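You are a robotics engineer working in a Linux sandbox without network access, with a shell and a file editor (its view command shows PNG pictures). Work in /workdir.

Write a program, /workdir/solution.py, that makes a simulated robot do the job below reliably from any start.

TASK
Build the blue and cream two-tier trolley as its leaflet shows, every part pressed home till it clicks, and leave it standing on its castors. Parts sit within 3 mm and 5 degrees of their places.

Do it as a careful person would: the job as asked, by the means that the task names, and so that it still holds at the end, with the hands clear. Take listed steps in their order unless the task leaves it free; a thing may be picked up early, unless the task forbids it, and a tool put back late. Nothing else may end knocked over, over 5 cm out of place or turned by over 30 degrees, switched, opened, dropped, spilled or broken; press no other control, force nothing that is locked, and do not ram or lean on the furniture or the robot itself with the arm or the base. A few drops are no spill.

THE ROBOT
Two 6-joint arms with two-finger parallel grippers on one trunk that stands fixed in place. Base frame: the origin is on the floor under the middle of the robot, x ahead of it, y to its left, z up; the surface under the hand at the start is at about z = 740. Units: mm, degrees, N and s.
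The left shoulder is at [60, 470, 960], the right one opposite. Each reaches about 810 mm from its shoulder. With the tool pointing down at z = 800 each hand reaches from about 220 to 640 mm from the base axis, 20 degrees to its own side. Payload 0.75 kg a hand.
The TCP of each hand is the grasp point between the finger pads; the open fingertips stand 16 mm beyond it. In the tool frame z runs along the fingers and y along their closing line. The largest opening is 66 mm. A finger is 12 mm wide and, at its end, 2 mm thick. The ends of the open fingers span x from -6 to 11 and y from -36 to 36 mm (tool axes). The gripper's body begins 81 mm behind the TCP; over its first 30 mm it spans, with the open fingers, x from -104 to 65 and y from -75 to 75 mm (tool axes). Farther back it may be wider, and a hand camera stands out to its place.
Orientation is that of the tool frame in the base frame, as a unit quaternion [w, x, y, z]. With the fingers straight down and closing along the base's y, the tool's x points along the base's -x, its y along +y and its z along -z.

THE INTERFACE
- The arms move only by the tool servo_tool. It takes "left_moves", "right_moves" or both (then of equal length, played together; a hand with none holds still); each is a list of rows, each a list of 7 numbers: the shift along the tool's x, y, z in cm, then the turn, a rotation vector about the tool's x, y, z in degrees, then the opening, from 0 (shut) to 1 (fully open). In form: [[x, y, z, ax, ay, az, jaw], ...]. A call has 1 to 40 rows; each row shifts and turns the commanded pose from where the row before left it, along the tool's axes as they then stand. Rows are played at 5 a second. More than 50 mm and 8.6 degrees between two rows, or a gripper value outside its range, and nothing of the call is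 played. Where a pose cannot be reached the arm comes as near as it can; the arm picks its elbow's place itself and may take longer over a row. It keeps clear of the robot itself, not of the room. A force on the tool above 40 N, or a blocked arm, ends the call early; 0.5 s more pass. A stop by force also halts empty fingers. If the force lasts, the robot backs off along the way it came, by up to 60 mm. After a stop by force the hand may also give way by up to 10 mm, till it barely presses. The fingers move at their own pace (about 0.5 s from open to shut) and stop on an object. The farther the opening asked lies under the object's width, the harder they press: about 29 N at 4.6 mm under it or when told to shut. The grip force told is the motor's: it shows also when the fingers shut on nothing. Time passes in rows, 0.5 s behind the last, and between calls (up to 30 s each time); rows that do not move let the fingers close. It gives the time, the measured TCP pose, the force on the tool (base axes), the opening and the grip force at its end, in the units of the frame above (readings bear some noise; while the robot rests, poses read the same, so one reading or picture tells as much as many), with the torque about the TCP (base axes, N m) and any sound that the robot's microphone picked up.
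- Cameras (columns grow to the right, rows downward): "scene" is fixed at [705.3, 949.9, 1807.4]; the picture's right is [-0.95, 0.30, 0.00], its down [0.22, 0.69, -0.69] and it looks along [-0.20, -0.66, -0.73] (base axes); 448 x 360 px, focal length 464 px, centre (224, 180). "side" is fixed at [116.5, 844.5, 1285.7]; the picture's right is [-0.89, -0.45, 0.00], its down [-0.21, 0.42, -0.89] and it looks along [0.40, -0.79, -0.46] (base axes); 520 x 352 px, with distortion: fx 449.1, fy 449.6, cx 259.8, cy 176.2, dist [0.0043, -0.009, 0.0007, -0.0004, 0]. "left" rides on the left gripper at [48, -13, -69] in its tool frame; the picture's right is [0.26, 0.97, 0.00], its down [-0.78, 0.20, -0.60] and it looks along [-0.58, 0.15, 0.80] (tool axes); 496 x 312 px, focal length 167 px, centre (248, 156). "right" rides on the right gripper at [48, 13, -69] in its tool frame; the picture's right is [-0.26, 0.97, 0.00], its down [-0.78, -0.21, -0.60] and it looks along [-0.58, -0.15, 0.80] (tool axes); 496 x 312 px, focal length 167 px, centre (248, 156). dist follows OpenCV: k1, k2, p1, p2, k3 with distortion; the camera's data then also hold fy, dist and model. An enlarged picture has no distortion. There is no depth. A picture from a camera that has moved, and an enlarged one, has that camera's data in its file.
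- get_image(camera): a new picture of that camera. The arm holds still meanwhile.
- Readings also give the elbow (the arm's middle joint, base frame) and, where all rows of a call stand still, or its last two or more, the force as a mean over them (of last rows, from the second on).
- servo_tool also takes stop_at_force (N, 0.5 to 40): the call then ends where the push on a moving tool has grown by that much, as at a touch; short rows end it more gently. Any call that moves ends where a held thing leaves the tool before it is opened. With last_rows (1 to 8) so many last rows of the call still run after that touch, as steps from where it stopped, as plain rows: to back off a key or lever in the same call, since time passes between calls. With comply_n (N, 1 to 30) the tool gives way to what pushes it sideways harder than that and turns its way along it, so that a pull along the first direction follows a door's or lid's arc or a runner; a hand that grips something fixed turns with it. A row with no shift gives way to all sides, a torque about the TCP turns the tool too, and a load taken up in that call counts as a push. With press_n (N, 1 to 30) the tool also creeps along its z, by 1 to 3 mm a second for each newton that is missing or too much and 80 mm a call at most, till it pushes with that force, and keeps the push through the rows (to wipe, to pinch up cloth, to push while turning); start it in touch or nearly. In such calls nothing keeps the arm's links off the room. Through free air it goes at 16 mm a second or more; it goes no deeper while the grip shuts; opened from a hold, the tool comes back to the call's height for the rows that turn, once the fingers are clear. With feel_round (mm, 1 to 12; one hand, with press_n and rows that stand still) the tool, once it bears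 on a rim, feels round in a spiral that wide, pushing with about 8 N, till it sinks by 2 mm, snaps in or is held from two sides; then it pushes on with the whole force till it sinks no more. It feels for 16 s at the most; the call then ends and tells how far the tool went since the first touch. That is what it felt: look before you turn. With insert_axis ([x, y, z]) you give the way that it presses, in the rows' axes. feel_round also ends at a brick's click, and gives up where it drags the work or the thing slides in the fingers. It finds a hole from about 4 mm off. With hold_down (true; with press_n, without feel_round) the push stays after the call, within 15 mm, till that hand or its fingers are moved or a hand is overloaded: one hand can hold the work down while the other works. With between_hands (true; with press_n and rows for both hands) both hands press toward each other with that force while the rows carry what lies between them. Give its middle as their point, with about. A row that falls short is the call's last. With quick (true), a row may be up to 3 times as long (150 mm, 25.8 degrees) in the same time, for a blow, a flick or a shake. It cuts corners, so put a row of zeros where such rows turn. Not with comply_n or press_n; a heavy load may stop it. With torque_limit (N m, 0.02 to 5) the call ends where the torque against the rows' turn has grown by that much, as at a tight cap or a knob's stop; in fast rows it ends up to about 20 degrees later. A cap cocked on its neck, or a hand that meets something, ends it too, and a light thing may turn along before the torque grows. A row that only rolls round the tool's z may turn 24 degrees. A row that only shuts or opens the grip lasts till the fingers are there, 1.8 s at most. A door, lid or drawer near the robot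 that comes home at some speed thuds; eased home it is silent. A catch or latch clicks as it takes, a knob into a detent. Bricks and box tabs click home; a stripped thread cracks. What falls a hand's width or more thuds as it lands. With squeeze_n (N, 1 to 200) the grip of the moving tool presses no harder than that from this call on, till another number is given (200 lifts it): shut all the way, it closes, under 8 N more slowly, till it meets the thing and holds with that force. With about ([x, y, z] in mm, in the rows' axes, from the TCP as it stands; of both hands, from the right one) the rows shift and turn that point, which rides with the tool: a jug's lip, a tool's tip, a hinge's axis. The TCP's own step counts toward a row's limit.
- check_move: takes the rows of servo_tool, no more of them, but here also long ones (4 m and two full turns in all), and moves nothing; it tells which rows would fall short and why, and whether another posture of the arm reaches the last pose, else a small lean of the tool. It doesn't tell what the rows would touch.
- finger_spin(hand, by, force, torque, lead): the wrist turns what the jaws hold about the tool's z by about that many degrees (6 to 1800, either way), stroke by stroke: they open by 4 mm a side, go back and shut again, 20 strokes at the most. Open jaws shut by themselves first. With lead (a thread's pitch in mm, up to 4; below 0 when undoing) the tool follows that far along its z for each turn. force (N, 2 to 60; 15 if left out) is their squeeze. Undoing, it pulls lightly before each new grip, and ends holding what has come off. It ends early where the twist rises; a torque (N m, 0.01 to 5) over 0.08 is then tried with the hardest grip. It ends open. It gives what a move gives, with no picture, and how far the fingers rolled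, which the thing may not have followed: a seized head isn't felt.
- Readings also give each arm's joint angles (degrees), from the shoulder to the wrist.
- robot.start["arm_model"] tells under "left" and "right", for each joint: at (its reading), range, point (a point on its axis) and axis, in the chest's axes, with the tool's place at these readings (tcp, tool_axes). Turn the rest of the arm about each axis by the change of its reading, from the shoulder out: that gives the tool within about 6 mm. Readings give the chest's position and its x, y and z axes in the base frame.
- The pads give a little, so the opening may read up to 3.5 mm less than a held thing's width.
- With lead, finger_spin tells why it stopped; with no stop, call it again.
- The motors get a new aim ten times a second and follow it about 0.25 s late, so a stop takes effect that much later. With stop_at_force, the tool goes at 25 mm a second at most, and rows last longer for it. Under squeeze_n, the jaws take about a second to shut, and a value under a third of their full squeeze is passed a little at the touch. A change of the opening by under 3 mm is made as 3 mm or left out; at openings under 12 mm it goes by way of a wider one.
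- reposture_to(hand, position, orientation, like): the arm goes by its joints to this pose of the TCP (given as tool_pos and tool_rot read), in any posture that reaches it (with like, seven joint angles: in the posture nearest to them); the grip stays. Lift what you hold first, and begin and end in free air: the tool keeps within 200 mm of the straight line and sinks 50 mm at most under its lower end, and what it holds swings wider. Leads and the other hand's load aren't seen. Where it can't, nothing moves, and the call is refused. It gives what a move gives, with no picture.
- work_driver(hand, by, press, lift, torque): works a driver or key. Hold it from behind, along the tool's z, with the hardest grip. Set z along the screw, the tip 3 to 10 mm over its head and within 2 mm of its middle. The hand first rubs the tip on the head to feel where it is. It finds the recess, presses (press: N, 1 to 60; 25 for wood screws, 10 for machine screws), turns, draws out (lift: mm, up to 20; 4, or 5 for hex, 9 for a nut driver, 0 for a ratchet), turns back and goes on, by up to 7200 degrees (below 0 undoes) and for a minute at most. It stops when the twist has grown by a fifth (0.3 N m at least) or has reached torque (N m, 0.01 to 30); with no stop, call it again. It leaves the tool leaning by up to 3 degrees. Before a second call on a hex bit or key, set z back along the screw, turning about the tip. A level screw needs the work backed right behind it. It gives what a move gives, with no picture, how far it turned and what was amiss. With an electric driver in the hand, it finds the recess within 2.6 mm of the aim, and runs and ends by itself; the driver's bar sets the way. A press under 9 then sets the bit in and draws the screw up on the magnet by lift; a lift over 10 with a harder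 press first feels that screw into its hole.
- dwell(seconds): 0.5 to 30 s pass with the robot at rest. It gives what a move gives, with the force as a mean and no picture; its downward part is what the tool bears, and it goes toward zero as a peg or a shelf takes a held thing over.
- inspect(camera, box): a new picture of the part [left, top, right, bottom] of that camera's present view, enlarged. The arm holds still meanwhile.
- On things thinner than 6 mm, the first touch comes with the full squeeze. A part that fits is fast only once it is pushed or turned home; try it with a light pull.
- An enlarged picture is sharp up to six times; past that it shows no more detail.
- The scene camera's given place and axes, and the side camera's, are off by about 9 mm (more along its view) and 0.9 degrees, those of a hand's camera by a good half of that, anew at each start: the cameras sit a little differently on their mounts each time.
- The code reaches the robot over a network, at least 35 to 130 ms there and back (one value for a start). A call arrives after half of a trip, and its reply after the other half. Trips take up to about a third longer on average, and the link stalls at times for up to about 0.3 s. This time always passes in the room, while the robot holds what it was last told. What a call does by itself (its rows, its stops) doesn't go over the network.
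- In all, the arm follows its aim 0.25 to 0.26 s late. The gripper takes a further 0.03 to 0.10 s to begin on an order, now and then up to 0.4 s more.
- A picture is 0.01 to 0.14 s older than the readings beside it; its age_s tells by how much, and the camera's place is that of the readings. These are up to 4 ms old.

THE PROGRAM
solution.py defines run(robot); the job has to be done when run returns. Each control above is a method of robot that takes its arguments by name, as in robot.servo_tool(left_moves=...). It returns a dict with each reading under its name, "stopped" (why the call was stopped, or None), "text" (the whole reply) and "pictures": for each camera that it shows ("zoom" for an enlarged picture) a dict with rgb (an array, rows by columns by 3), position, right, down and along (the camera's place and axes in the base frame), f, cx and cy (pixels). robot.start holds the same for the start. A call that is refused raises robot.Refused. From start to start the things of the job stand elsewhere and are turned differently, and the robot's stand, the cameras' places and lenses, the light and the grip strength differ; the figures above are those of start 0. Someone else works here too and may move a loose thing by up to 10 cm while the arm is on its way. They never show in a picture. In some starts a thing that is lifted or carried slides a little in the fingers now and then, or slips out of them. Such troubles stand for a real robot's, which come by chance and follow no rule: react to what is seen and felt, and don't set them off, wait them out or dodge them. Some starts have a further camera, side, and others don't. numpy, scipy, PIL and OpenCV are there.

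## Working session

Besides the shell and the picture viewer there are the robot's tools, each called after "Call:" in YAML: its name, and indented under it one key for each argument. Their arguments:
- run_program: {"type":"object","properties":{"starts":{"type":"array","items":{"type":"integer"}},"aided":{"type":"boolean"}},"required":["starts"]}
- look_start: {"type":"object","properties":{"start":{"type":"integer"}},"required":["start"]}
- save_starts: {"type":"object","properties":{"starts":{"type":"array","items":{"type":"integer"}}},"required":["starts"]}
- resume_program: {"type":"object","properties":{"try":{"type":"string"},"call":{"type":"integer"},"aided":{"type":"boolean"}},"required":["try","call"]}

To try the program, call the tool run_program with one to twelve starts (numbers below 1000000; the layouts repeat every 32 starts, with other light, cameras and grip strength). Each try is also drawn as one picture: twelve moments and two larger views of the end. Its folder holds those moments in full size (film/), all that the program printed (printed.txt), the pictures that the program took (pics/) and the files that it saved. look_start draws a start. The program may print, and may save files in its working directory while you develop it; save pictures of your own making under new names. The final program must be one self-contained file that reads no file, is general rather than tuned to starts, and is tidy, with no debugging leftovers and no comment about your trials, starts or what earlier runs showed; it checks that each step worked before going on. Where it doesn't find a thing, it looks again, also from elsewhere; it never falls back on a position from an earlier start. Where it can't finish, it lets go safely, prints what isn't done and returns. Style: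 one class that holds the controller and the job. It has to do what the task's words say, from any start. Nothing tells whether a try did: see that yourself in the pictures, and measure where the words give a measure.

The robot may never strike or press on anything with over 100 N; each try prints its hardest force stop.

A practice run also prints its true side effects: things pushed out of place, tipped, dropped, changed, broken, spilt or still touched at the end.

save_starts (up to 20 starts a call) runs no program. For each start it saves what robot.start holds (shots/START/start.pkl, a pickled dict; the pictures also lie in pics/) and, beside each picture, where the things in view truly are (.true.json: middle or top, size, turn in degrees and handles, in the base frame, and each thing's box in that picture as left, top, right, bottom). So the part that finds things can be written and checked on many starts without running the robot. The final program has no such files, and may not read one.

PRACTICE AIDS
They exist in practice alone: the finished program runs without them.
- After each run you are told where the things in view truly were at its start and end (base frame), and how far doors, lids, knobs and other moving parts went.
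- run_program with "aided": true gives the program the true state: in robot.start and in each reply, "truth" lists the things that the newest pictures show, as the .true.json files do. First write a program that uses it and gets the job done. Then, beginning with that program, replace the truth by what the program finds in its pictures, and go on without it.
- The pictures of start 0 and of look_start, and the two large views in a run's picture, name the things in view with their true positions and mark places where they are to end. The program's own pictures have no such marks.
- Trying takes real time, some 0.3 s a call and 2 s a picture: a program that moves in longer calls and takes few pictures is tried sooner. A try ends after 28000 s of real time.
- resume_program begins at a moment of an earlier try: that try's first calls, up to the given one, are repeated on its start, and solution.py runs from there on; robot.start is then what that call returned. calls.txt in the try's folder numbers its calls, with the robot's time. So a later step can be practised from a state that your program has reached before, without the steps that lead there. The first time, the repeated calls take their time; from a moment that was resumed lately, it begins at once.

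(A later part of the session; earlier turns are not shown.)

```bash
cd /workdir; cat src/70_handle.py | sed -n 421,830p
```

```text
                       for x, y in (self.site[:2, 3], self.trays["blue"][:2, 3])], 0)

    def misplaced(self, share):
        """Yields the small parts that are in the trolley's way, each with the hand that should have it.

        If the caps are to be shared, two belong within easy reach of each hand.
        """
        caps = sorted(self.loose("cap"), key=lambda name: self.parts[name].point[1])
        takers = dict(zip(caps, ["right", "right", "left", "left"])) if share else {}
        for name in caps + self.loose("castor"):
            point = self.parts[name].point
            taker = takers.get(name, self.nearer(point))
            far = taker != self.nearer(point) and norm(point - self.arms[taker].shoulder) > 640
            if far or self.crowding(point) or self.bearer(point):
                yield name, taker

    def clear_site(self):
        """Moves the misplaced parts. Returns the places of those that could not be reached."""
        stuck, share = [], True
        for count in range(18):
            share = share and count < 12 and len(self.relays) < 3
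            pending = [(name, taker) for name, taker in self.misplaced(share)
                       if all(norm(self.parts[name].point - point) > 10 for point in stuck)]
            if not pending:
                break
            name, taker = pending[0]
            name = self.examine(name, self.nearer(self.parts[name].point))
            hand = name and self.shift_part(name, taker, True)
            if hand == taker:
                self.relays.clear()
            elif name and not hand:
                stuck.append(self.parts[name].point)
        self.relays.clear()
        return stuck

    def make_room(self):
        """Clears the site; if a part or a far socket is out of reach, it also draws the tray nearer."""
        self.take_stock()
        self.site = self.choose_site()
        stuck, tray = self.clear_site(), self.trays["blue"]
        mouths = place(tray, SOCKETS)
        if not stuck and max(norm(mouth - self.arms[self.nearer(mouth)].shoulder) for mouth in mouths) < 700:
            return
        x, y = grid(np.arange(0, min(self.site[0, 3] - 30 - tray[0, 3], -1), -5), range(-100, 101, 5))
        moves = np.c_[x, y, 0 * x]
        goals = frame(about(2, 90) @ about(0, 180), tray[:3, 3] + moves)
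        outlines = place(goals, flat(grid(np.linspace(-149, 149, 31), (-88, 0, 88)).T, 26))
        gaps = [self.clearance(outlines - moves[:, None] * back, self.trolley()) for back in (0, 0.4)]
        cost = x + np.abs(goals[:, 1, 3]) / 2 + 20 * np.maximum(10 - np.min(gaps, (0, 2)), 0)
        for point in stuck:
            cost -= np.minimum([box_distance(tray_box(goal), point) for goal in goals], 90)
        self.note("slide", goals[cost.argmin(), :3, 3], cost.min())
        self.move_by_wheels(lambda tray: np.r_[[tray], between(tray, goals[cost.argmin()], 15)])
        self.let_go(HANDS)
        self.find_trolley()
        self.site = self.choose_site()
        self.clear_site()

    def reach_for_wheel(self, hand, axles):
        """Goes over a fitted castor whose axle is to pass through some upright frames. Returns the tool's path."""
        pitch, flip = grid(range(-55, 1, 5), (0, 180))
        paths = axles @ turn(1, pitch)[:, None] @ fingers(0, flip, -10 * Z)[:, None]
        way = self.plan(hand, np.concatenate([approach(paths[:, 0], (60, 25)), paths[:, ::4], paths[:, -1:]], 1),
                        pitch ** 2 / 150, opening=HOLDS["fitted castor"][0], ignore=self.trolley() + ["arm"])
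        self.set_out(way, "fitted castor")
        self.note("wheel", pitch[way.index], way.cost, way.q[-1])
        return paths[way.index]

    def straighten(self, hand):
        """Turns the near castor on that side until it trails toward the robot."""
        for _ in range(4):
            seat = self.trays["blue"] @ shift(near_socket(hand) + Z * SEAT["castor"]) @ turn(0, 180) @ turn(2, 90)
            views = self.look_round(2, hand, place(seat, AXLE), 160, 70, ignore=self.trolley())
            for view in views:
                view.covered = self.covered(view)
                view.seat = seat  # note
            angle = swivel(views, seat) if views else 0
            self.note("swivel", hand, angle)
            if abs(angle) < 25:
                return self.park(hand)
            angles = np.linspace(angle, angle - np.clip(angle, -100, 100), 21)
            path = self.reach_for_wheel(hand, seat @ turn(2, angles) @ shift(AXLE) @ turn(2, 180))
            self.close_in({hand: path[0]}, "fitted castor")
            self.follow({hand: path[1:]})
            self.let_go(hand)
            self.recheck("blue", hand)
        raise RuntimeError("a castor would not turn")

    def move_tray(self, paths):
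        self.expect(self.follow(paths) and all(map(self.holds, paths)), "the tray slipped or met something")

    def move_by_wheels(self, course):
        """Takes the upturned tray by its near castors through the poses that course lists for it."""
        self.find_trolley()
        self.park(*HANDS)
        for hand in HANDS:
            self.straighten(hand)
        poses, paths = course(self.trays["blue"]), {}
        for hand in HANDS:
            axles = place(poses, near_socket(hand) + [0, -AXLE[0], SEAT["castor"] - AXLE[2]])
            axles[16:, 2] -= 1.5
            paths[hand] = self.reach_for_wheel(hand, frame(about(2, heading(poses[:, :3, 0]) - 90), axles))
        self.close_in({hand: path[0] for hand, path in paths.items()}, "fitted castor")
        for hand, path in paths.items():
            self.arms[hand].escape = path[::-1]
        self.move_tray({hand: path[1:] for hand, path in paths.items()})
        self.set_tray("blue", poses[-1])

    def raising(self, tray):
        """The tray's poses while its near side rises, until it stands on its far rim."""
        hinge = shift([0, TRAY[1] / 2, TRAY[2]])
        edge = place(tray, hinge[:3, 3])
        drawn = frame(about(2, 90) @ about(0, 180), [min(520, edge[0] - 35), (edge[1] + self.site[1, 3]) / 2, TABLE])
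        bases = np.r_[[tray @ hinge], between(tray @ hinge, drawn, 15), [drawn] * 8]
        return bases @ turn(0, 3.0 * np.arange(len(bases))) @ inv(hinge)

    def set_tray_upright(self):
        """Pinches the standing tray's short walls, one hand after the other, and turns it onto its castors.

        Once the lower castors touch the table, the hands only sink, and the tray pivots between the fingers.
        """
        tray, pivot = self.trays["blue"], shift([0, -35, 23])
        poses = between(tray, self.site, 28)
        to_turn = norm(rotvec(poses[:, :3, :3] @ self.site[:3, :3].T))
        lowest = np.minimum(place(poses, [0, TRAY[1] / 2, TRAY[2]])[:, 2], place(poses, [0, 88, -21.3])[:, 2] - 13.8)
        poses[:, 2, 3] += TABLE - lowest + np.interp(range(28), [0, 2, 6, 10], [4, 8, 8, -1])
        pitch, flip, lag = grid(range(15, 41, 5), (0, 180), (30, 40, 50, 60, 68))
        held = poses @ pivot @ turn(0, np.minimum(to_turn - lag[:, None], 0)) @ inv(pivot)
        for hand, arm in self.arms.items():
            self.let_go(hand, 60)
            grips = wall_grips(0 * lag + WALLS[0] * SIDE[hand], pivot[1, 3] + 11 * np.tan(np.radians(pitch)), -pitch, flip)
            way = self.plan(hand, np.concatenate([approach(tray @ grips, (60, 0)), held @ grips[:, None]], 1),
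                            np.where(lag - pitch > 39, np.inf, (pitch + lag) / 3),
                            opening=HOLDS["wall"][0], ignore=self.trolley() + ["arm"])
            self.expect(way and self.travel(hand, way.q[0]), "the tray's wall can't be reached")
            self.note("pinch", pitch[way.index], flip[way.index], lag[way.index], way.cost, way.q[1], way.q[-1])
            self.grip(hand, HOLDS["wall"][0])
            self.close_in({hand: way.poses[1]}, "wall")
            arm.escape = held[way.index] @ inv(tray) @ self.pose(hand)
        self.set_tray("blue", self.site)
        self.move_tray({hand: arm.escape for hand, arm in self.arms.items()})
        self.let_go(HANDS)

    def turn_over(self):
        if self.trays["blue"][2, 2] < 0:
            self.make_room()
            self.move_by_wheels(self.raising)
            self.set_tray_upright()
            self.find_trolley()
        self.expect(self.trays["blue"][2, 2] > 0, "the blue tray doesn't stand on its castors")

    def roll_home(self):
        """Measures the trolley; if it has strayed from its site, pinches its near wall and rolls it back."""
        name = "cream" if self.stacked else "blue"
        home = self.site @ shift(Z * STOREY * self.stacked)
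        self.find_trolley()
        if norm(place(self.trays[name], SOCKETS) - place(home, SOCKETS)).max() < 45:
            return
        self.park(*HANDS)
        tray, hand = self.trays[name], self.nearer(self.trays[name][:3, 3] + home[:3, 3] * Y)
        grips, extra = long_wall_grips()
        extra = extra + self.effort(hand, home @ grips[:, None])
        way = self.plan(hand, approach(tray @ grips, (70, 0)), extra, opening=HOLDS["wall"][0], ignore=[name])
        self.note("roll home", tray[:3, 3], home[:3, 3], way and way.cost)
        if way:
            self.set_out(way, "wall")
            self.close_in({hand: way.poses[-1]}, "wall")
            self.glide({hand: home @ inv(tray) @ self.pose(hand)}, 4)
            self.set_tray(name, home)
            self.let_go(hand, 70)
            self.recheck(name, hand)

    # ------------------------------------------------------------ the tubes

    def fit_tube(self, corner):
        """Stands a tube in a socket of the blue tray, with the hand on that side."""
        if corner in self.fitted["tube"]:
            return
        self.roll_home()
        name, hand = self.find_tube(), self.nearer(self.socket("tube", corner))
        ends = self.hook_ways(hand, "tube", corner, YAWS)[:, [0, -1]]
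        way = self.best_grasp(name, ["tube"], self.nearer(self.parts[name].point), **{hand: ends})
        self.expect(way, "a tube can't be reached")
        self.take(name, way)
        if way.hand != hand:
            giver = self.arms[way.hand]
            giver.inside = giver.inside @ END_FOR_END
            side, along, pitch, flip = grid(range(-60, 61, 30), (45, 55), (10, 20, 30), (0, 180))
            grips = turn(2, heading(giver.inside[2, :3]) + side) @ tube_grips(along, pitch, flip, 10)
            extra = (self.effort(hand, ends @ grips[:, None, None]).min(1) + 30 - pitch + (55 - along) / 2
                     + 6 * np.maximum(10 - hands_gap(way.hand, giver.inside @ grips), 0))
            yaw, tilt, spin = grid(range(0, 360, 45), (0, 45, 90, 135, 180), range(0, 360, 45))
            self.hand_over(way.hand, "tube", grips, extra, about(2, yaw) @ about(1, tilt) @ about(2, spin))
        self.insert(hand, "tube", corner)

    # ------------------------------------------------------------ the cream tray

    def tray_way(self):
        """Poses of the cream tray on its way onto the tubes; its near side leans down and is hooked on first."""
        along, up, lean, _ = np.r_[[LIGHT_HOOK[0] + [0, 25, 0, 0]], LIGHT_HOOK[:-1], TRAY_LANDING].T
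        hinge = Y * SOCKETS[0, 1]
        return (self.trays["blue"] @ shift(hinge + Z * TUBE_TOP) @ turn(0, -lean)
                @ shift(np.outer(up, Z) - np.outer(along, Y) - hinge))

    def fetch_cream_tray(self):
        """Pinches the middle of a long wall and lifts the tray. Returns the hand that has it."""
        self.park(*HANDS)
        self.refind_cream_tray()
        hand = self.nearer(self.trays["cream"][:3, 3])
        grips, extra = long_wall_grips()
        extra = extra + self.effort(hand, self.tray_way()[[0, -1]] @ grips[:, None])
        trays = self.trays["cream"] @ turn(2, np.array([0, 180]))
        way = self.plan(hand, approach(np.concatenate(trays[:, None] @ grips), (70, 0)), np.tile(extra, 2),
                        opening=HOLDS["wall"][0], ignore=["cream", "arm"])
        self.park(OTHER[hand])
        self.set_out(way, "wall")
        self.note("cream grip", way.index, way.cost, way.q[-1])
        tray = self.trays["cream"] = trays[way.index // len(grips)]
        found = find_pattern(self.picture(hand), tray @ shift(Z * FLOOR))
        self.note("last look tray", found and (len(found.points), found.lead, (inv(tray) @ found.T)[:3, 3]))
        self.expect(found and norm(found.T[:3, 3] - tray[:3, 3]) < 7, "the cream tray has moved")
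        self.close_in({hand: way.poses[-1]}, "wall")
        self.arms[hand].inside = inv(self.pose(hand)) @ tray
        del self.solids["cream"]
        self.glide({hand: shift(Z * 90) @ self.pose(hand)})
        self.keep_load(hand)
        return hand

    def put_back(self, hand):
        """Sets the cream tray down where it lay."""
        poses = shift(np.outer([90, 1], Z)) @ self.trays["cream"] @ inv(self.arms[hand].inside)
        way = self.plan(hand, poses[None], load=NO_LOAD, ignore=["cream"])
        self.expect(way, "the cream tray can't be put back")
        self.carry(hand, way.q[0])
        self.glide({hand: poses[1]}, 5)
        self.let_go(hand, 70)
        self.set_tray("cream", self.trays["cream"])

    def watch_tray(self, hand):
        """Has the other hand measure how the tray hangs in the fingers; returns its pose."""
        arm = self.arms[hand]
        T = next(self.sight_tray("cream", self.pose(hand) @ arm.inside, OTHER[hand]), None)
        self.park(OTHER[hand])
        self.expect(T is not None, "the tray isn't where it was in the fingers")
        self.note("in hand", (inv(self.pose(hand) @ arm.inside) @ T)[:3, 3], rotvec((inv(self.pose(hand) @ arm.inside) @ T)[:3, :3]))
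        arm.inside = inv(self.pose(hand)) @ T
        self.keep_load(hand)
        return T

    def lands(self, hand):
        """Whether all the held tray's sockets are on the tubes; if only just, it is first lowered farther."""
        for again in (False, True):
            tray = self.watch_tray(hand)
            depths = TUBE_TOP - place(inv(self.trays["blue"]) @ tray, SOCKETS)[:, 2]
            self.note("depths", depths)
            if again or depths.min() > 4 or depths.max() < 2.5:
                return depths.min() > 4
            self.glide({hand: level(tray, self.site[2, 3] + TUBE_TOP - 12) @ inv(self.arms[hand].inside)}, 3)

    def mount_cream_tray(self):
        """Hooks the cream tray onto the near tubes, lowers it onto the far ones and lets go."""
        if self.stacked:
            return
        self.roll_home()
        hand = self.fetch_cream_tray()
        arm, waiting = self.arms[hand], self.joints(hand)
        for aside in (0, 0, 2, -2, 3.5):
            self.recheck("blue", OTHER[hand])
            way = self.plan(hand, self.tray_way()[None, [0, 1, 8, -1]] @ inv(arm.inside), load=NO_LOAD)
            self.expect(way, "the tubes' tops can't be reached")
            self.note("mount", way.cost, way.q[-1])
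            self.carry(hand, way.q[0])
            self.watch_tray(hand)
            poses, hinge = shift(-X * aside) @ self.tray_way() @ inv(arm.inside), place(arm.inside, Y * SOCKETS[0, 1])
            self.expect(self.settle(hand, poses[1], hinge, 0.6, 4), "the tray met something")
            self.follow({hand: poses[2:]})
            if self.lands(hand):
                self.stacked = True
                self.set_tray("cream", level(self.pose(hand) @ arm.inside, self.site[2, 3] + STOREY))
                return self.let_go(hand)
            self.glide({hand: shift(Z * 30) @ self.pose(hand)}, 3)
            self.glide({hand: shift(Z * 30) @ self.pose(hand)})
            self.carry(hand, waiting)
        raise RuntimeError("the cream tray didn't go onto the tubes")

    def all_clicked(self):
        return self.snaps >= sum(map(len, self.fitted.values())) + self.stacked

    def press_cream_tray(self):
        """Presses on the tray's floor with both hands until it clicks."""
        if not self.all_clicked():
            self.find_trolley()
            self.press({hand: place(self.trays["cream"], [90 * SIDE[hand], 0, FLOOR + 2]) for hand in HANDS})
        self.expect(self.all_clicked(), "a joint hasn't clicked")

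    # ------------------------------------------------------------ the caps

    def capped(self, corner):
        """Whether a cap is to be seen in a corner of the cream tray."""
        T = shift(self.socket("cap", corner) - Z * SEAT["cap"])
        hand = self.nearer(T[:3, 3])
        self.park(OTHER[hand])
        views = self.look_round(2, hand, place(T, MIDDLE["cap"]), 180, 70, ignore=self.trolley())
        for view in views:
            view.evidence, view.covered = blueness(view.rgb), self.covered(view)
        self.note("capped", corner, len(views), agreement(views, T, "cap"))
        return agreement(views, T, "cap") > 0

    def fit_cap(self, corner):
        """Takes a cap by its head and presses it into the top of a corner."""
        if corner in self.fitted["cap"]:
            return
        self.roll_home()
        owner = self.nearer(self.socket("cap", corner))
        for _ in range(6):
            name = self.find("cap", owner)
            for hand in (owner, OTHER[owner]):
                ways = self.hook_ways(hand, "cap", corner, YAWS)
                way = self.plan_grasp(hand, name, "cap", ways[:, [0, -1]])
                if way and way.cost < 200 + 50 * len(self.relays) and self.plan_insertion(hand, "cap", ways, way.inside):
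                    self.take(name, way)
                    return self.insert(hand, "cap", corner)
            self.shift_part(name, owner, True)
        raise RuntimeError("no cap could be taken by its head")

    def finish(self):
        """Presses the joints again if one was heard to come loose, and sees that the trolley stands."""
        for corner in range(4):
            self.fit_cap(corner)
            if not self.all_clicked():
                self.find_trolley()
                mouth = self.socket("cap", corner)
                self.press({self.nearer(mouth): mouth + Z * 15})
        self.press_cream_tray()
        self.find_trolley()

    # ------------------------------------------------------------ the job

    def free_hands(self):
        """Puts down whatever the hands hold and parks them."""
        escapes = {}
        for hand, arm in self.arms.items():
            if arm.escape is not None and self.holds(hand):
                escapes[hand], arm.escape = arm.escape, None
            elif arm.inside is None or not self.laden(hand):
                self.let_go(hand, 60 if arm.hold or self.room(hand, self.joints(hand)[None])[0] < 15 else 0)
        if escapes:
            first = max(norm(path[:, :3, 3] - self.pose(hand)[:3, 3]).argmin() for hand, path in escapes.items())
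            self.follow({hand: path[first:] for hand, path in escapes.items()})
            self.let_go(list(escapes), 60)
        for hand, arm in self.arms.items():
            if arm.hold:
                self.glide({hand: shift(Z * 40) @ self.pose(hand)})
                self.park(OTHER[hand])
                if arm.hold == "tube":
                    self.watch(hand)
                if arm.hold == "wall":
                    self.put_back(hand)
                else:
                    self.lay_down(hand, hand)
        self.park(*HANDS)

    def recover(self):
        """After trouble: frees the hands, and looks where the trolley and the loose parts now are."""
        self.free_hands()
        if self.site is not None:
            self.take_stock()
            self.search_trays()
        if self.stacked:
            self.fitted["cap"] = set(filter(self.capped, range(4)))
            self.set_tray("cream", self.trays["cream"])

    def persist(self, step, *arguments):
        """Does a step of the job; after trouble it recovers and tries again. False if all tries fail."""
        for self.retries in range(7):
            try:
                if self.retries:
                    self.recover()
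                step(*arguments)
                return True
            except Exception as trouble:
                print(f"Trouble: {trouble}.")
                self.note("TROUBLE", trouble)
        return False

    def build(self):
        """Does the leaflet's steps in their order, and prints those that could not be done."""
        steps = [("finding the parts", self.survey),
                 ("castor 1", self.fit_castor, 1), ("castor 2", self.fit_castor, 3), ("making room", self.make_room),
                 ("castor 3", self.fit_castor, 0), ("castor 4", self.fit_castor, 2), ("turning over", self.turn_over),
                 *((f"tube {i + 1}", self.fit_tube, corner) for i, corner in enumerate((3, 2, 1, 0))),
                 ("the cream tray", self.mount_cream_tray), ("pressing it home", self.press_cream_tray),
                 *((f"cap {i + 1}", self.fit_cap, corner) for i, corner in enumerate((3, 1, 2, 0))),
                 ("the last check", self.finish)]
        while steps and self.persist(*steps[0][1:]):
            self.mark(steps[0][0])
            steps.pop(0)
        self.persist(self.free_hands)
        print(f"Not done: {', '.join(step[0] for step in steps)}." if steps else "The trolley is built.")
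```

```bash
cd /workdir; cat src/30_parts.py | sed -n 1,460p
```

```text
def level(T, height):
    """The pose of a tray that lies flat at that height, either way up."""
    return frame(about(2, heading(T[:3, 0])) @ about(0, 180 * (T[2, 2] < 0)), [*T[:2, 3], height])


# ---------------------------------------------------------------- the small parts
# A part's frame lies at the end that goes into a socket, z along the part. A castor's wheel
# trails toward x and turns about y. Shapes are lists of convex pieces.

def lathe(*profile, arc=(0, 345), n=24):
    circle = about(2, np.linspace(*arc, n))[:, :2, 0]
    return np.vstack([flat(radius * circle, z) for radius, z in profile])


AXLE = np.array([8.5, 0, 36.3])
WHEEL = frame(np.c_[X, Z, -Y], AXLE)
TUBE_LENGTH, TUBE_PITCH, TUBE_HEIGHTS = 180.0, 45.0, (22.0, 6.2)
END_FOR_END = shift(Z * TUBE_LENGTH) @ turn(0, 180)
SHAPES = {
    "castor": [lathe((5.4, 0), (6.2, 1.2), (6.2, 15)), lathe((7.85, 15), (7.85, 18)), lathe((6.9, 18), (6.9, 32)),
               place(WHEEL, lathe((13, -11.9), (13.8, -11), (13.8, 11), (13, 11.9))),
               place(WHEEL, lathe((16.1, -10.5), (16.1, 10.5), arc=(-177, -10), n=12))],
    "cap": [lathe((5.4, 0), (6.2, 1.2), (6.2, 9)), lathe((9.1, 9), (9.1, 17.5), (7, 22))],
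    "tube": [lathe((6.2, 0), (6.2, TUBE_LENGTH))]}
MIDDLE = {"castor": np.array([5, 0, 28.0]), "cap": np.array([0, 0, 14.0]), "tube": Z * TUBE_LENGTH / 2}
RESTS = {  # the ways in which a part comes to lie, the usual one first
    "castor": [about(1, pitch) for pitch in (59, -91, 0, 15, 35)] + [about(0, 90), about(0, -90)],
    "cap": [about(1, 90), np.eye(3), about(1, 180)]}
BLOCKS = {"cap strip": (50, (200, 44, 14)), "castor block": (60, (236, 56, 22))}  # hole pitch, size
FAINT = 0.3  # the sharpness of an edge that is barely to be seen
TRAY_BLUE = np.array([0.70, 1, 1.22])
FINGER = ((18, -4, 11, 4), (-30, -20, 21, 24), (-50, -26, 33, 31), (-75, -32, 33, 38))  # z, x range, thickness
CALIBRATION_VIEWS = (  # yaw, tilt and roll of the left tool, and the camera's distance
    (0, 0, 0, 230), (10, 25, -30, 260), (-30, 30, 40, 210), (-45, 45, 0, 300), (-50, 80, 25, 260),
    (-85, 70, -50, 250), (-80, 25, 20, 200), (-140, 10, 0, 240), (-100, -15, 0, 170), (-60, 0, 60, 280),
    (-40, 15, -70, 170), (-10, 50, 60, 220))


def part_box(kind, T):
    points = np.vstack(SHAPES[kind])
    return box(T @ shift((points.min(0) + points.max(0)) / 2), np.ptp(points, axis=0) - 2)


def corners(solid, margin=0):
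    return place(solid.T, grid((1, -1), (1, -1), (1, -1)).T * (solid.half + margin))


def paint(image, pixels, value=1):
    """Fills the convex hull of the pixels."""
    hull = cv2.convexHull(np.round((np.clip(pixels, -4000, 4000) - 0.5) * 8).astype(np.int32))
    cv2.fillConvexPoly(image, hull, value, shift=3)


def hues(rgb, blur=0.8):
    """Red over green and green over blue, as logarithms, and the brightness."""
    light = np.log(cv2.GaussianBlur(rgb.astype(np.float32), (0, 0), blur) + 4)
    return light[..., 0] - light[..., 1], light[..., 1] - light[..., 2], np.exp(light[..., 1])


def blueness(rgb):
    """From -1 on wood, paper and cream plastic to 1 on blue plastic."""
    red, green, _ = hues(rgb)
    return np.clip(-(red + green + 0.12) / 0.12, -1, 1)


def partness(rgb):
    """Like blueness, but it takes in the castors' dark grey hubs and cuts edges in their middle."""
    r, g, b = cv2.split(cv2.GaussianBlur(rgb.astype(np.float32), (0, 0), 0.9))
    share = np.interp(r, [60, 110], [0.82, 1.05]).astype(np.float32)
    return np.clip((b - share * r - 2) / (0.1 * r + 4), -1, 1)


def navyness(rgb):
    """From -1 on the blue tray, whose blue is greenish, to 1 on the castors."""
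    r, g, b = cv2.split(cv2.GaussianBlur(rgb.astype(np.float32), (0, 0), 1.2))
    return np.clip((b - g - 0.92 * np.abs(g - r) - 1.5) / (0.02 * g + 0.7), -1, 1)


def creamness(rgb, wood=0.115):
    """From -1 on wood and blue plastic to 1 on cream plastic."""
    red, green, light = hues(rgb)
    return np.clip(np.minimum((wood - red) / 0.06, np.maximum((green - 0.07) / 0.06, (light - 235) / 10)), -1, 1)


def bar(length, width, yaw, reach, at=(0, 0)):
    """A square picture, reach pixels from middle to edge, of a turned rectangle."""
    u, v = np.meshgrid(*[np.arange(-reach, reach + 1)] * 2)
    p = np.stack([u, v], -1) @ about(2, yaw)[:2, :2] - at
    return np.clip(np.array([length, width]) / 2 + 0.5 - np.abs(p), 0, 1).prod(-1).astype(np.float32)


def best_turns(image, kernel, yaws):
    """The best response of a turned kernel at each pixel, and the yaw that gives it."""
    responses = np.array([cv2.filter2D(image, -1, kernel(yaw), borderType=cv2.BORDER_CONSTANT) for yaw in yaws])
    return responses.max(0), np.asarray(yaws)[responses.argmax(0)]


def edge_points(evidence, covered):
    """Points, finer than a pixel, where the evidence changes its sign."""
    contours, _ = cv2.findContours((evidence > 0).astype(np.uint8), cv2.RETR_LIST, cv2.CHAIN_APPROX_NONE)
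    u, v = np.vstack([c[::3, 0] for c in contours if len(c) > 60] + [np.zeros((0, 2), int)]).T
    blocked = cv2.dilate(np.pad(covered[1:-1, 1:-1], 1, constant_values=True).astype(np.uint8), np.ones((7, 7)))
    u, v = u[blocked[v, u] == 0], v[blocked[v, u] == 0]
    slope = np.c_[cv2.Sobel(evidence, -1, 1, 0)[v, u], cv2.Sobel(evidence, -1, 0, 1)[v, u]] / 8
    steep = norm(slope)[:, None] + 1e-6
    return np.c_[u, v] + 0.5 - slope / steep * np.clip(evidence[v, u, None] / steep, 0, 1)


def outline_distance(view, T, shape, pixels):
    """How far the pixels lie outside the outline of a shape, in mm at the shape."""
    distances = []
    for piece in shape:
        hull = cv2.convexHull(project(view, place(T, piece)).astype(np.float32))[:, 0].astype(float)
        edges = np.roll(hull, -1, 0) - hull
        long = norm(edges) > 0.05
        normals = unit(edges[long]) @ [[0, -1], [1, 0]]
        distances.append((pixels @ normals.T - (hull[long] * normals).sum(1)).max(1))
    return np.min(distances, 0) * place(inv(view.T), place(T, shape[-1].mean(0)))[2] / view.f


def fit_outline(views, T, kind, prior, reach=(3, 2, 1.2, 0.8)):
    """Moves a part, from T, until its outline lies on the edges in the views.

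    The prior weighs turns about and shifts along the part's own axes.
    """
    def pose(x):
        return T @ shift(MIDDLE[kind]) @ twist(x) @ shift(-MIDDLE[kind])

    x = np.zeros(6)
    for limit in reach:
        near = [v.edges[np.abs(outline_distance(v, pose(x), SHAPES[kind], v.edges)) < 1.5 * limit] for v in views]
        x = fit(lambda x: np.concatenate([outline_distance(v, pose(x), SHAPES[kind], p) for v, p in zip(views, near)]),
                x, prior, [limit, limit], step=0.05)
    return pose(x)


def agreement(views, T, kind):
    """The mean evidence inside the outline of a part, over the views."""
    total, area = 0.0, 1.0
    for view in views:
        inside = np.zeros(view.evidence.shape, np.uint8)
        for piece in SHAPES[kind]:
            paint(inside, project(view, place(T, piece)))
        total += view.evidence[(inside > 0) & ~view.covered].sum()
        area += ((inside > 0) & ~view.covered).sum()
    return total / area


def contour(view, T, kind):
    """Points of a part, in its own axes, that make its outline in a view, and the outline's normals there."""
    points, normals = [], []
    for piece in SHAPES[kind]:
        ends = piece[cv2.convexHull(project(view, place(T, piece)).astype(np.float32), returnPoints=False)[:, 0]]
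        for a, b in zip(ends, np.roll(ends, -1, 0)):
            points += list(np.linspace(a, b, int(norm(b - a) / 2) + 1, endpoint=False))
            normal = unit(np.diff(project(view, place(T, [a, b])), axis=0)[0]) @ [[0, -1], [1, 0]]
            normals += [normal] * (len(points) - len(normals))
    pixels = project(view, place(T, points))
    u, v = np.clip(pixels, 0, np.array(view.covered.shape[::-1]) - 1).astype(int).T
    seen = (outline_distance(view, T, SHAPES[kind], pixels) > -0.2) & ~view.covered[v, u] & (norm(pixels - np.c_[u, v]) < 2)
    return np.array(points)[seen], np.array(normals)[seen]


def support(views, T, kind):
    """The share of a part's outline that runs along edges in the views."""
    near = [False]
    for view in views:
        pixels = project(view, place(T, contour(view, T, kind)[0]))
        near += list(cKDTree(view.edges).query(pixels)[0] * norm(T[:3, 3] - view.T[:3, 3]) / view.f < 1.5)
    return np.mean(near)


def sharpness(view, points, normals, blur):
    """For rows of points: how much each looks like an edge with that normal in the picture, and how much like clutter."""
    sigma = blur * view.f / norm(points[len(points) // 2].reshape(-1, 3).mean(0) - view.T[:3, 3])
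    r, g, b = cv2.split(cv2.GaussianBlur(np.log(view.rgb + 10, dtype=np.float32), (0, 0), sigma) * np.float32(sigma / 8))
    image, pixels = cv2.merge([g, 3 * (r - g), 3 * (g - b)]), (project(view, points) - 0.5).astype(np.float32)
    dx, dy, seen = (cv2.remap(layer, pixels.reshape(len(points), -1, 2), None, cv2.INTER_LINEAR).reshape(*points.shape[:-1], -1)
                    for layer in (cv2.Sobel(image, -1, 1, 0), cv2.Sobel(image, -1, 0, 1), np.float32(~view.covered)))
    across, along = (norm(dx * n[..., :1] + dy * n[..., 1:]) for n in (normals, normals @ [[0, -1], [1, 0]]))
    return (np.where(seen[..., 0] > 0.5, np.maximum(across - 1.5 * along, 0) / (across + 0.03), FAINT),
            np.where(seen[..., 0] > 0.5, along / (along + 0.03), FAINT / 2))


def contrast(view, T, kind, poses, blur):
    """For each of the poses, which lie near T: how sharply the picture changes across the part's outline."""
    points, normals = contour(view, T, kind)
    return sharpness(view, place(poses, points), normals, blur)[0] if len(points) else np.zeros((len(poses), 1))


def track(views, T, kind, plane):
    """Finds a part that may have slid or pivoted from T in the x-z plane of a frame of its own; with a score."""
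    for blur, step, counts in ((0.7, 1, (11, 0, 11, 4)), (0.4, 0.5, (3, 3, 3, 2)), (0.25, 0.2, (2, 2, 2, 2))):
        x, y, z, pivot = step * grid(*(range(-n, n + 1) for n in counts))
        poses = T @ plane @ frame(about(1, 3 * pivot), np.c_[x, y, z]) @ inv(plane)
        score = np.hstack([contrast(view, T, kind, poses, blur) for view in views]).mean(1)
        best = np.argmax(score - (x ** 2 + z ** 2 + 4 * pivot ** 2 + 20 * y ** 2) / 4000)
        T = poses[best]
    return T, score[best]


def track_tube(views, T, grip):
    """Finds the low end of a tube that may have moved a little from T in fingers at the pose grip; with a score.

    First comes the axis, with sharp edges beside it and no clutter between them, and then the end along it.
    """
    def facing(view):
        sight = T[:3, 3] - view.T[:3, 3]
        across = unit(np.cross(T[:3, 2], sight))
        normal = unit(np.diff(project(view, T[:3, 3] + np.outer([0, 1], across)), axis=0)[0])
        return across, np.cross(across, T[:3, 2]) * np.sign(sight @ T[:3, 2]), normal

    held, poses = (inv(T) @ grip)[2, 3], T @ turn(2, heading((inv(T) @ grip)[:3, 1]) - 90)
    top, tip, aside = grid(range(-3, 4), np.arange(-12, 12.1, 0.5), np.arange(-2.5, 2.6, 0.5))
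    poses = poses @ frame(about(1, np.degrees((top - tip) / held)), np.c_[tip, aside, 0 * tip])
    axes, score = place(poses, np.outer(np.linspace(6, max(held, 40), 24), Z)), -top ** 2 / 300 - tip ** 2 / 3000 - aside ** 2 / 150
    for view in views:
        across, _, normal = facing(view)
        edge, clutter = sharpness(view, axes[:, :, None] + np.outer([-6.1, 6.1, -4.5, -2, 2, 4.5], across), normal, 0.35)
        score += (edge[..., :2].mean((1, 2)) - clutter[..., 2:].mean((1, 2))) / len(views)
    T, ends = poses[score.argmax()], np.arange(30, -30.1, -0.5)
    axis, total = place(T, np.outer(ends, Z))[:, None], -(ends / 25) ** 2
    for view in views:
        across, away, normal = facing(view)
        rim = 6.1 * about(2, np.linspace(30, 150, 9))[:, :2, 0] @ [across, away]
        normals = unit(np.gradient(project(view, T[:3, 3] + rim), axis=0)) @ [[0, -1], [1, 0]]
        total += np.cumsum(sharpness(view, axis + np.outer([-6.1, 6.1], across), normal, 0.35)[0].mean(1) - FAINT) / 2
        total += 18 * sharpness(view, axis + rim, normals, 0.35)[0].mean(1)
    return T @ shift(Z * ends[total.argmax()]), score.max() + FAINT / 2


def slipped(view, T, grip):
    """How far a tube has slid from T through fingers at the pose grip, and its pose then."""
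    deeper, pivot = grid((-3, -1.5, 0, 1.5, 3), range(-55, 56))
    play, held, found = grip @ frame(about(1, pivot), np.outer(deeper, Z)) @ inv(grip), (inv(T) @ grip)[2, 3], []
    for slide in (s for s in range(-180, 181, 10) if 0 < held - s < TUBE_LENGTH):
        start = T @ shift(Z * slide)
        scores = (contrast(view, start, "tube", play @ start, 1) - 0.2).sum(1)
        found.append((scores.max() - abs(slide) / 15, slide, play[scores.argmax()] @ start))
    return max(found, key=lambda option: option[0])[1:]


def swivel(views, seat):
    """The angle by which a fitted castor is turned from the pose seat."""
    angles, play = np.arange(-180, 180, 10), shift(grid(*[(-1, 0, 1)] * 3).T)
    scores = [np.hstack([contrast(view, T, "castor", play @ T, 0.7) for view in views]).mean(1).max()
              for T in seat @ turn(2, angles)]
    return angles[np.argmax(scores + 0.03 * (np.abs(angles) < 25))]


def find_rod(points, worth, random):
    """The pose of a tube along the line that gathers most worth among the points; or None."""
    def gathered(middle, axis):
        along = (points - middle) @ axis
        return (norm(points - middle) ** 2 - along ** 2 < 8 ** 2) & (np.abs(along) < 0.6 * TUBE_LENGTH)

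    pairs = points[random.integers(len(points), size=(3000, 2))] if len(points) > 100 else []
    lines = [((a + b) / 2, unit(b - a)) for a, b in pairs if 90 < norm(b - a) < TUBE_LENGTH][:200]
    if not lines:
        return None
    middle, axis = max(lines, key=lambda line: worth[gathered(*line)].sum())
    for _ in range(4):
        near = gathered(middle, axis)
        middle = np.average(points[near], 0, worth[near])
        axis = np.linalg.eigh(np.cov(points[near].T, aweights=worth[near]))[1][:, 2]
        along = (points[near] - middle) @ axis
        middle = middle + axis * np.percentile(along, [2, 98]).mean()
    if len(np.unique(along // 5)) * 5 < 0.55 * TUBE_LENGTH:
        return None
    for height in TABLE + np.array(TUBE_HEIGHTS):
        if abs(middle[2] - height) < 4 and abs(axis[2]) < 0.07:
            middle[2], axis[2] = height, 0
    return upright(np.cross(Z, axis), middle) @ turn(1, np.degrees(np.arccos(axis[2]))) @ shift(-MIDDLE["tube"])


def match_part(views, kind, point, ground):
    """The pose in which a part on the ground best explains the evidence near a point, and how well; or None."""
    plane, reach, play = shift([*point[:2], ground + 12]), 48, 24
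    maps = []
    for view in views:
        evidence = Record(**{**vars(view), "rgb": np.where(view.covered, 0, view.evidence).astype(np.float32)})
        image, seen = rectify(evidence, plane, (reach + play, reach + play), 1)
        maps.append(image * seen)

    def match(R):
        T, score = frame(R) @ shift(-MIDDLE[kind]), 0
        T = shift([*point[:2], ground - place(T, np.vstack(SHAPES[kind]))[:, 2].min()]) @ T
        for view, image in zip(views, maps):
            shadow, eye = np.zeros((2 * reach, 2 * reach), np.float32), view.T[:3, 3] - plane[:3, 3]
            for piece in SHAPES[kind]:
                rays = place(T, piece) - view.T[:3, 3]
                paint(shadow, (eye - rays * eye[2] / rays[:, 2:])[:, :2] + reach + 0.5)
            score = score + cv2.matchTemplate(image, shadow, cv2.TM_CCORR) / len(views)
        _, top, _, at = cv2.minMaxLoc(score)
        return top, shift([at[0] - play, at[1] - play, 0]) @ T

    matches = [(*max(map(match, about(2, np.arange(0, 360, 10)) @ rest), key=lambda found: found[0]), 0.1 * (i > 0))
               for i, rest in enumerate(RESTS[kind])]
    matches.sort(key=lambda found: -found[0])
    fits = []
    for area, resting, rarity in matches[:3]:
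        if area > max(100, 0.75 * matches[0][0]):
            T = fit_outline(views, resting, kind, [0.03] * 3 + [0.1] * 3)
            inside, outline = agreement(views, T, kind), support(views, T, kind)
            merit = outline + (inside + area / matches[0][0]) / 2 - rarity - abs(slope(T) - slope(resting)) / 200
            fits.append(Record(kind=kind, T=T, point=place(T, MIDDLE[kind]), area=area, merit=merit,
                               sure=inside > 0.5 and outline > 0.6))
    return max(fits, key=lambda found: found.merit, default=None)


# ---------------------------------------------------------------- ways to hold things

PAD = np.array([3.5, 0, 16])  # the middle of the fingertips' edge, in the tool's axes
HOLDS = {  # the opening for each hold, and the widths that it may read
    "wheel": (36, 17, 38), "disc": (44, 17, 40), "stem": (24, 9, 16), "hood": (50, 27.4, 32.6), "cap": (27, 14.5, 19.5), "tube": (26, 5.5, 14),
    "wall": (24, 0.7, 5), "lump": (33, 9, 28), "fitted castor": (50, 19.5, 25)}
KINDS = {"wheel": "castor", "disc": "castor", "stem": "castor", "hood": "castor", "cap": "cap", "lump": "cap", "tube": "tube"}
LOADS = {  # spheres (x, y, z, radius) that cover what a hand carries
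    "wheel": [[0, 0, 0, 39]], "disc": [[-9, 0, 12, 29]], "castor": [[5, 0, 28, 28]],
    "cap": [[0, 0, 12, 14]], "lump": [[0, 0, 9, 15]],
    "tube": [[0, 0, z, 11] for z in range(6, 180, 14)],
    "wall": grid(np.linspace(-136, 136, 9), np.linspace(-75, 75, 5), [17], [27]).T}
LYING = {"castor": (25, -31, -15), "cap": (22, 25, 0), "tube": (95, 10, -35)}  # half length; a grip's pitch and place
DROPS = np.array([0, 4, 8, 16, 32])  # from how high a part may be let go
SEAT = {"castor": 15, "cap": 9, "tube": 16}
FIRM_HOOK = np.array([  # a peg's way into a socket: ahead, up, its lean, and the force
    [-4, 9, 16, 0], [-4, 4, 16, 0], [-4, 1, 16, 1], [-4, -0.5, 16, 3], [-1, -1, 16, 4], [2, -1.5, 16, 4],
    [5, -2, 16, 4], [7, -2, 16, 4], [7, -2.5, 12, 4], [6, -3, 8, 4], [5, -4, 4, 4], [4, -5, 0, 4], [3, -7, 0, 4]])
LIGHT_HOOK = np.array([  # the same for a trolley that rolls away
    [-3, 10, 24, 0], [-3, 6, 24, 0], [-3, 3, 24, 0], [-3, 0.5, 24, 0], [-2, -1, 24, 0], [0, -1.5, 24, 0],
    [2, -2, 24, 0], [3, -2, 24, 0], [3, -3, 19, 0], [3, -4, 14, 0], [2.5, -5, 9, 0], [2, -6, 4, 0], [1.5, -8, 0, 0]])
CAP_HOOK = np.array([
    [-3, 10, 22, 0], [-3, 6, 22, 0], [-3, 3, 22, 0], [-3, 0.5, 22, 1], [-2, -1, 22, 2], [0, -1.5, 22, 2.5], [2, -2, 22, 2.5],
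    [3, -2, 22, 2.5], [3, -3, 17, 2.5], [3, -4, 12, 2.5], [3, -5, 8, 2.5], [3, -6, 4, 2.5], [3, -8, 0, 2.5]])
TRAY_LANDING = np.array([[1.5, -6.5, 3, 0], [1, -7, 2, 0], [0.5, -7.5, 1, 0], [0, -8, 0, 0], [0, -11, 0, 0]])
TUBE_TOP = TRAY[2] - SEAT["tube"] + TUBE_LENGTH  # above the blue tray's underside
STOREY = TUBE_TOP - 15
FITTED = {  # the tray that takes each kind of part, and the height and size of a box round the fitted part
    "castor": ("blue", -18, [44, 44, 35]), "tube": ("blue", 105, [16, 16, 182]), "cap": ("cream", 40, [18, 18, 13])}
HOOKS = {"castor": FIRM_HOOK, "tube": LIGHT_HOOK, "cap": CAP_HOOK}
PUSHES = {"castor": (9, 16, 22, 27), "tube": (9, 14, 18, 22), "cap": (9, 13, 17), "tray": (9, 14, 18, 22)}
YAWS = np.arange(0, 360, 15)


def upright(across, origin):
    """The frame with z up whose y lies along a level direction."""
    return frame(about(2, heading(across) - 90), origin)


def fingers(pitch, flip, tips):
    """The tool pitched about y, with the middle of its fingertips at a point."""
    return frame(about(1, pitch) @ pointing(flip, 0), tips) @ shift(-PAD)


def slope(T):
    return np.degrees(np.arcsin(np.clip(T[2, 2], -1, 1)))


def tube_grips(along, pitch, flip, depth):
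    """Tool poses, in a tube's axes, that come from its x side and lean toward its upper end."""
    return shift(np.multiply.outer(along, Z)) @ turn(1, 90) @ fingers(-pitch, flip, -np.multiply.outer(depth, Z))


def grasps(hold, T, ground):
    """Tool poses that take a part from the ground by a hold, their costs, and the part's pose in the tool.

    A castor that is held by its wheel swings freely; its pose is then that of its axle, with z along the tool.
    A part that is taken anyhow, as a lump or disc, has the pose of the ground under it.
    """
    if hold == "wheel":
        pitch, flip, yaw, roll = grid(range(-50, 51, 10), (0, 180), (0, -12, 12, -24, 24), (0, -8, 8, -16, 16))
        grip = fingers(0, flip, -10 * Z)
        poses = upright(T[:3, 1], place(T, AXLE)) @ turn(2, yaw) @ turn(0, roll) @ turn(1, pitch) @ grip
        return poses, np.abs(yaw) + 1.5 * np.abs(roll) + pitch ** 2 / 80, inv(grip)
    if hold == "tube":
        end, along, pitch, flip, roll = grid((0, 1), (50, 57, 64, 75), (0, 10, 20, 30), (0, 180), (0, -15, 15))
        lying = (upright(np.cross(Z, T[:3, 2]), T[:3, 3]) @ turn(1, 90 - slope(T)) @ turn(2, 180)
                 @ np.array([np.eye(4), END_FOR_END])[end.astype(int)])
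        height = lying[:, 2, 3] + along * lying[:, 2, 2] - ground
        depth = np.minimum(height - 1.5 - pitch / 10 - np.abs(roll) / 5, 9)
        grips = tube_grips(along, pitch, flip, depth)
        poses = lying @ turn(2, roll) @ grips
        return poses, along / 2 + np.abs(roll) - pitch + 12 * (9 - depth), inv(grips)
    if hold in ("lump", "disc"):
        centre, yaws = (MIDDLE["cap"], range(-90, 90, 10)) if hold == "lump" else (AXLE, range(-45, 46, 15))
        yaw, pitch, flip, roll = grid(yaws, range(-55, 56, 5), (0, 180), (0, -10, 10, -20, 20))
        lying, height = upright(np.cross(Z, T[:3, :3] @ centre), place(T, centre)), place(T, centre)[2] - ground
        depth = min(height - 2, 10) - np.abs(pitch) / 12 - np.abs(roll) * HOLDS[hold][0] / 125
        poses = lying @ turn(2, yaw) @ turn(0, roll) @ fingers(pitch, flip, -np.outer(depth, Z))
        cost = 60 + 30 * np.abs(np.sin(np.radians(2 * yaw))) + np.abs(yaw) / 6 + np.abs(pitch) / 3 + 2 * np.abs(roll)
        return poses, np.where(depth > 0, cost, np.inf), inv(poses) @ lying @ shift(-Z * height)
    pitch, flip, yaw, roll = grid(range(-45, 51, 5), (0, 180), (0, -6, 6), (0, -6, 6))
    lean, tilt = np.radians(pitch + slope(T)), np.radians(pitch)
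    if hold == "stem":
        along = 13.5 - 6.5 / np.cos(lean) - 4.8 * np.maximum(np.tan(lean), 0)
        cost = np.where(np.abs(pitch + slope(T) + 5) < 21, (pitch + slope(T)) ** 2 / 20, np.inf)
    else:
        along, cost = 10.7 + 6 * np.abs(np.cos(lean)) + 6 * max(T[2, 2], 0), 0 * pitch
    points = place(T, np.outer(along, Z))
    depth = np.minimum(points[:, 2] - ground - 1.2 - 6 * np.abs(np.sin(tilt)) - np.abs(roll) / 4, 6)
    sideways = -depth * np.tan(tilt) * (hold == "stem")
    grip = fingers(pitch, flip, np.c_[sideways, 0 * depth, -depth])
    poses = upright(np.cross(Z, T[:3, 2]), points) @ turn(2, yaw) @ turn(0, roll) @ grip
    cost = cost + 2 * np.abs(yaw) + 2 * np.abs(roll) + np.where(depth < 1.5, np.inf, 0)
    return poses, cost, inv(grip) @ turn(1, 90 - slope(T)) @ shift(-np.outer(along, Z))


def lowering(hold, inside):
    """Ways, in poses of a held part, that lay it down at the origin, and their costs."""
    if hold == "wheel":
        pitch = np.arange(-45, 46, 15)
        path = np.array([[-30, 0, 70], [-30, 0, 41], [-10, 0, 30], [7, 0, 20], [15, 0, 17.3]])
        return shift(path) @ turn(1, pitch)[:, None], pitch ** 2 / 80
    if hold in ("lump", "disc"):
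        return shift(np.add.outer(DROPS, [50, 15, 2.5])[..., None] * Z), 20 * DROPS
    lying = about(1, 90) @ about(2, -heading(inside[2, :3]))
    turns = {"stem": [about(1, 59), about(1, 75)], "cap": about(1, np.array([90, 80, 100, 65, 115])),
             "tube": [lying], "hood": [about(2, 90) @ about(0, 45), about(2, -90) @ about(0, -45)]}[hold]
    turns, extra = [*turns, pointing(0, 0) @ inside[:3, :3]], np.r_[5 * np.arange(len(turns)), 200]
    index, drop = grid(range(len(turns)), DROPS).astype(int)
    T = frame(np.array(turns)[index]) @ shift(-MIDDLE[KINDS[hold]])
    lift = drop - place(T, np.vstack(SHAPES[KINDS[hold]]))[..., 2].min(1)
    return shift(np.add.outer(lift, [50, 15, 1.5])[..., None] * Z) @ T[:, None], extra[index] + 20 * drop


def near_socket(hand):
    """The socket of the upturned tray that lies nearest to a hand."""
    return SOCKETS[1 if hand == "left" else 3]


def tray_walls(T):
    """The four walls of a tray, as solids."""
    return {f"wall {i}": box(T @ turn(2, 90 * i) @ shift([WALLS[i % 2], 0, TRAY[2] / 2]), [3, TRAY[1 - i % 2], TRAY[2]])
            for i in range(4)}


def wall_grips(x, y, pitch, flip):
    """Tool poses, in a tray's axes, that pinch the wall at (x, y) from the open side."""
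    return frame(about(2, np.where(np.abs(y) < WALLS[1], 90, 0)), np.stack([x, y, 0 * x], -1)) @ fingers(pitch, flip, Z * 12)


def long_wall_grips():
    """Wall grips at the middle of a tray's long side, and their costs."""
    pitch, flip = grid(range(-40, 41, 5), (0, 180))
    return wall_grips(-11 * np.tan(np.radians(pitch)), 0 * pitch + WALLS[1], pitch, flip), np.abs(pitch) / 3


HOOD_GRIPS = np.array([shift([8.3, 0, 30]) @ turn(0, lean) @ turn(2, flip) @ fingers(0, 0, -Z * 7)
                       for lean, flip in product((0, 15, -15, 30, -30), (90, -90))])


def approach(poses, back=(55, 20, 0)):
    """Ways that lead along the tool to the poses."""
    return poses[..., None, :, :] @ shift(-np.outer(back, Z))
```

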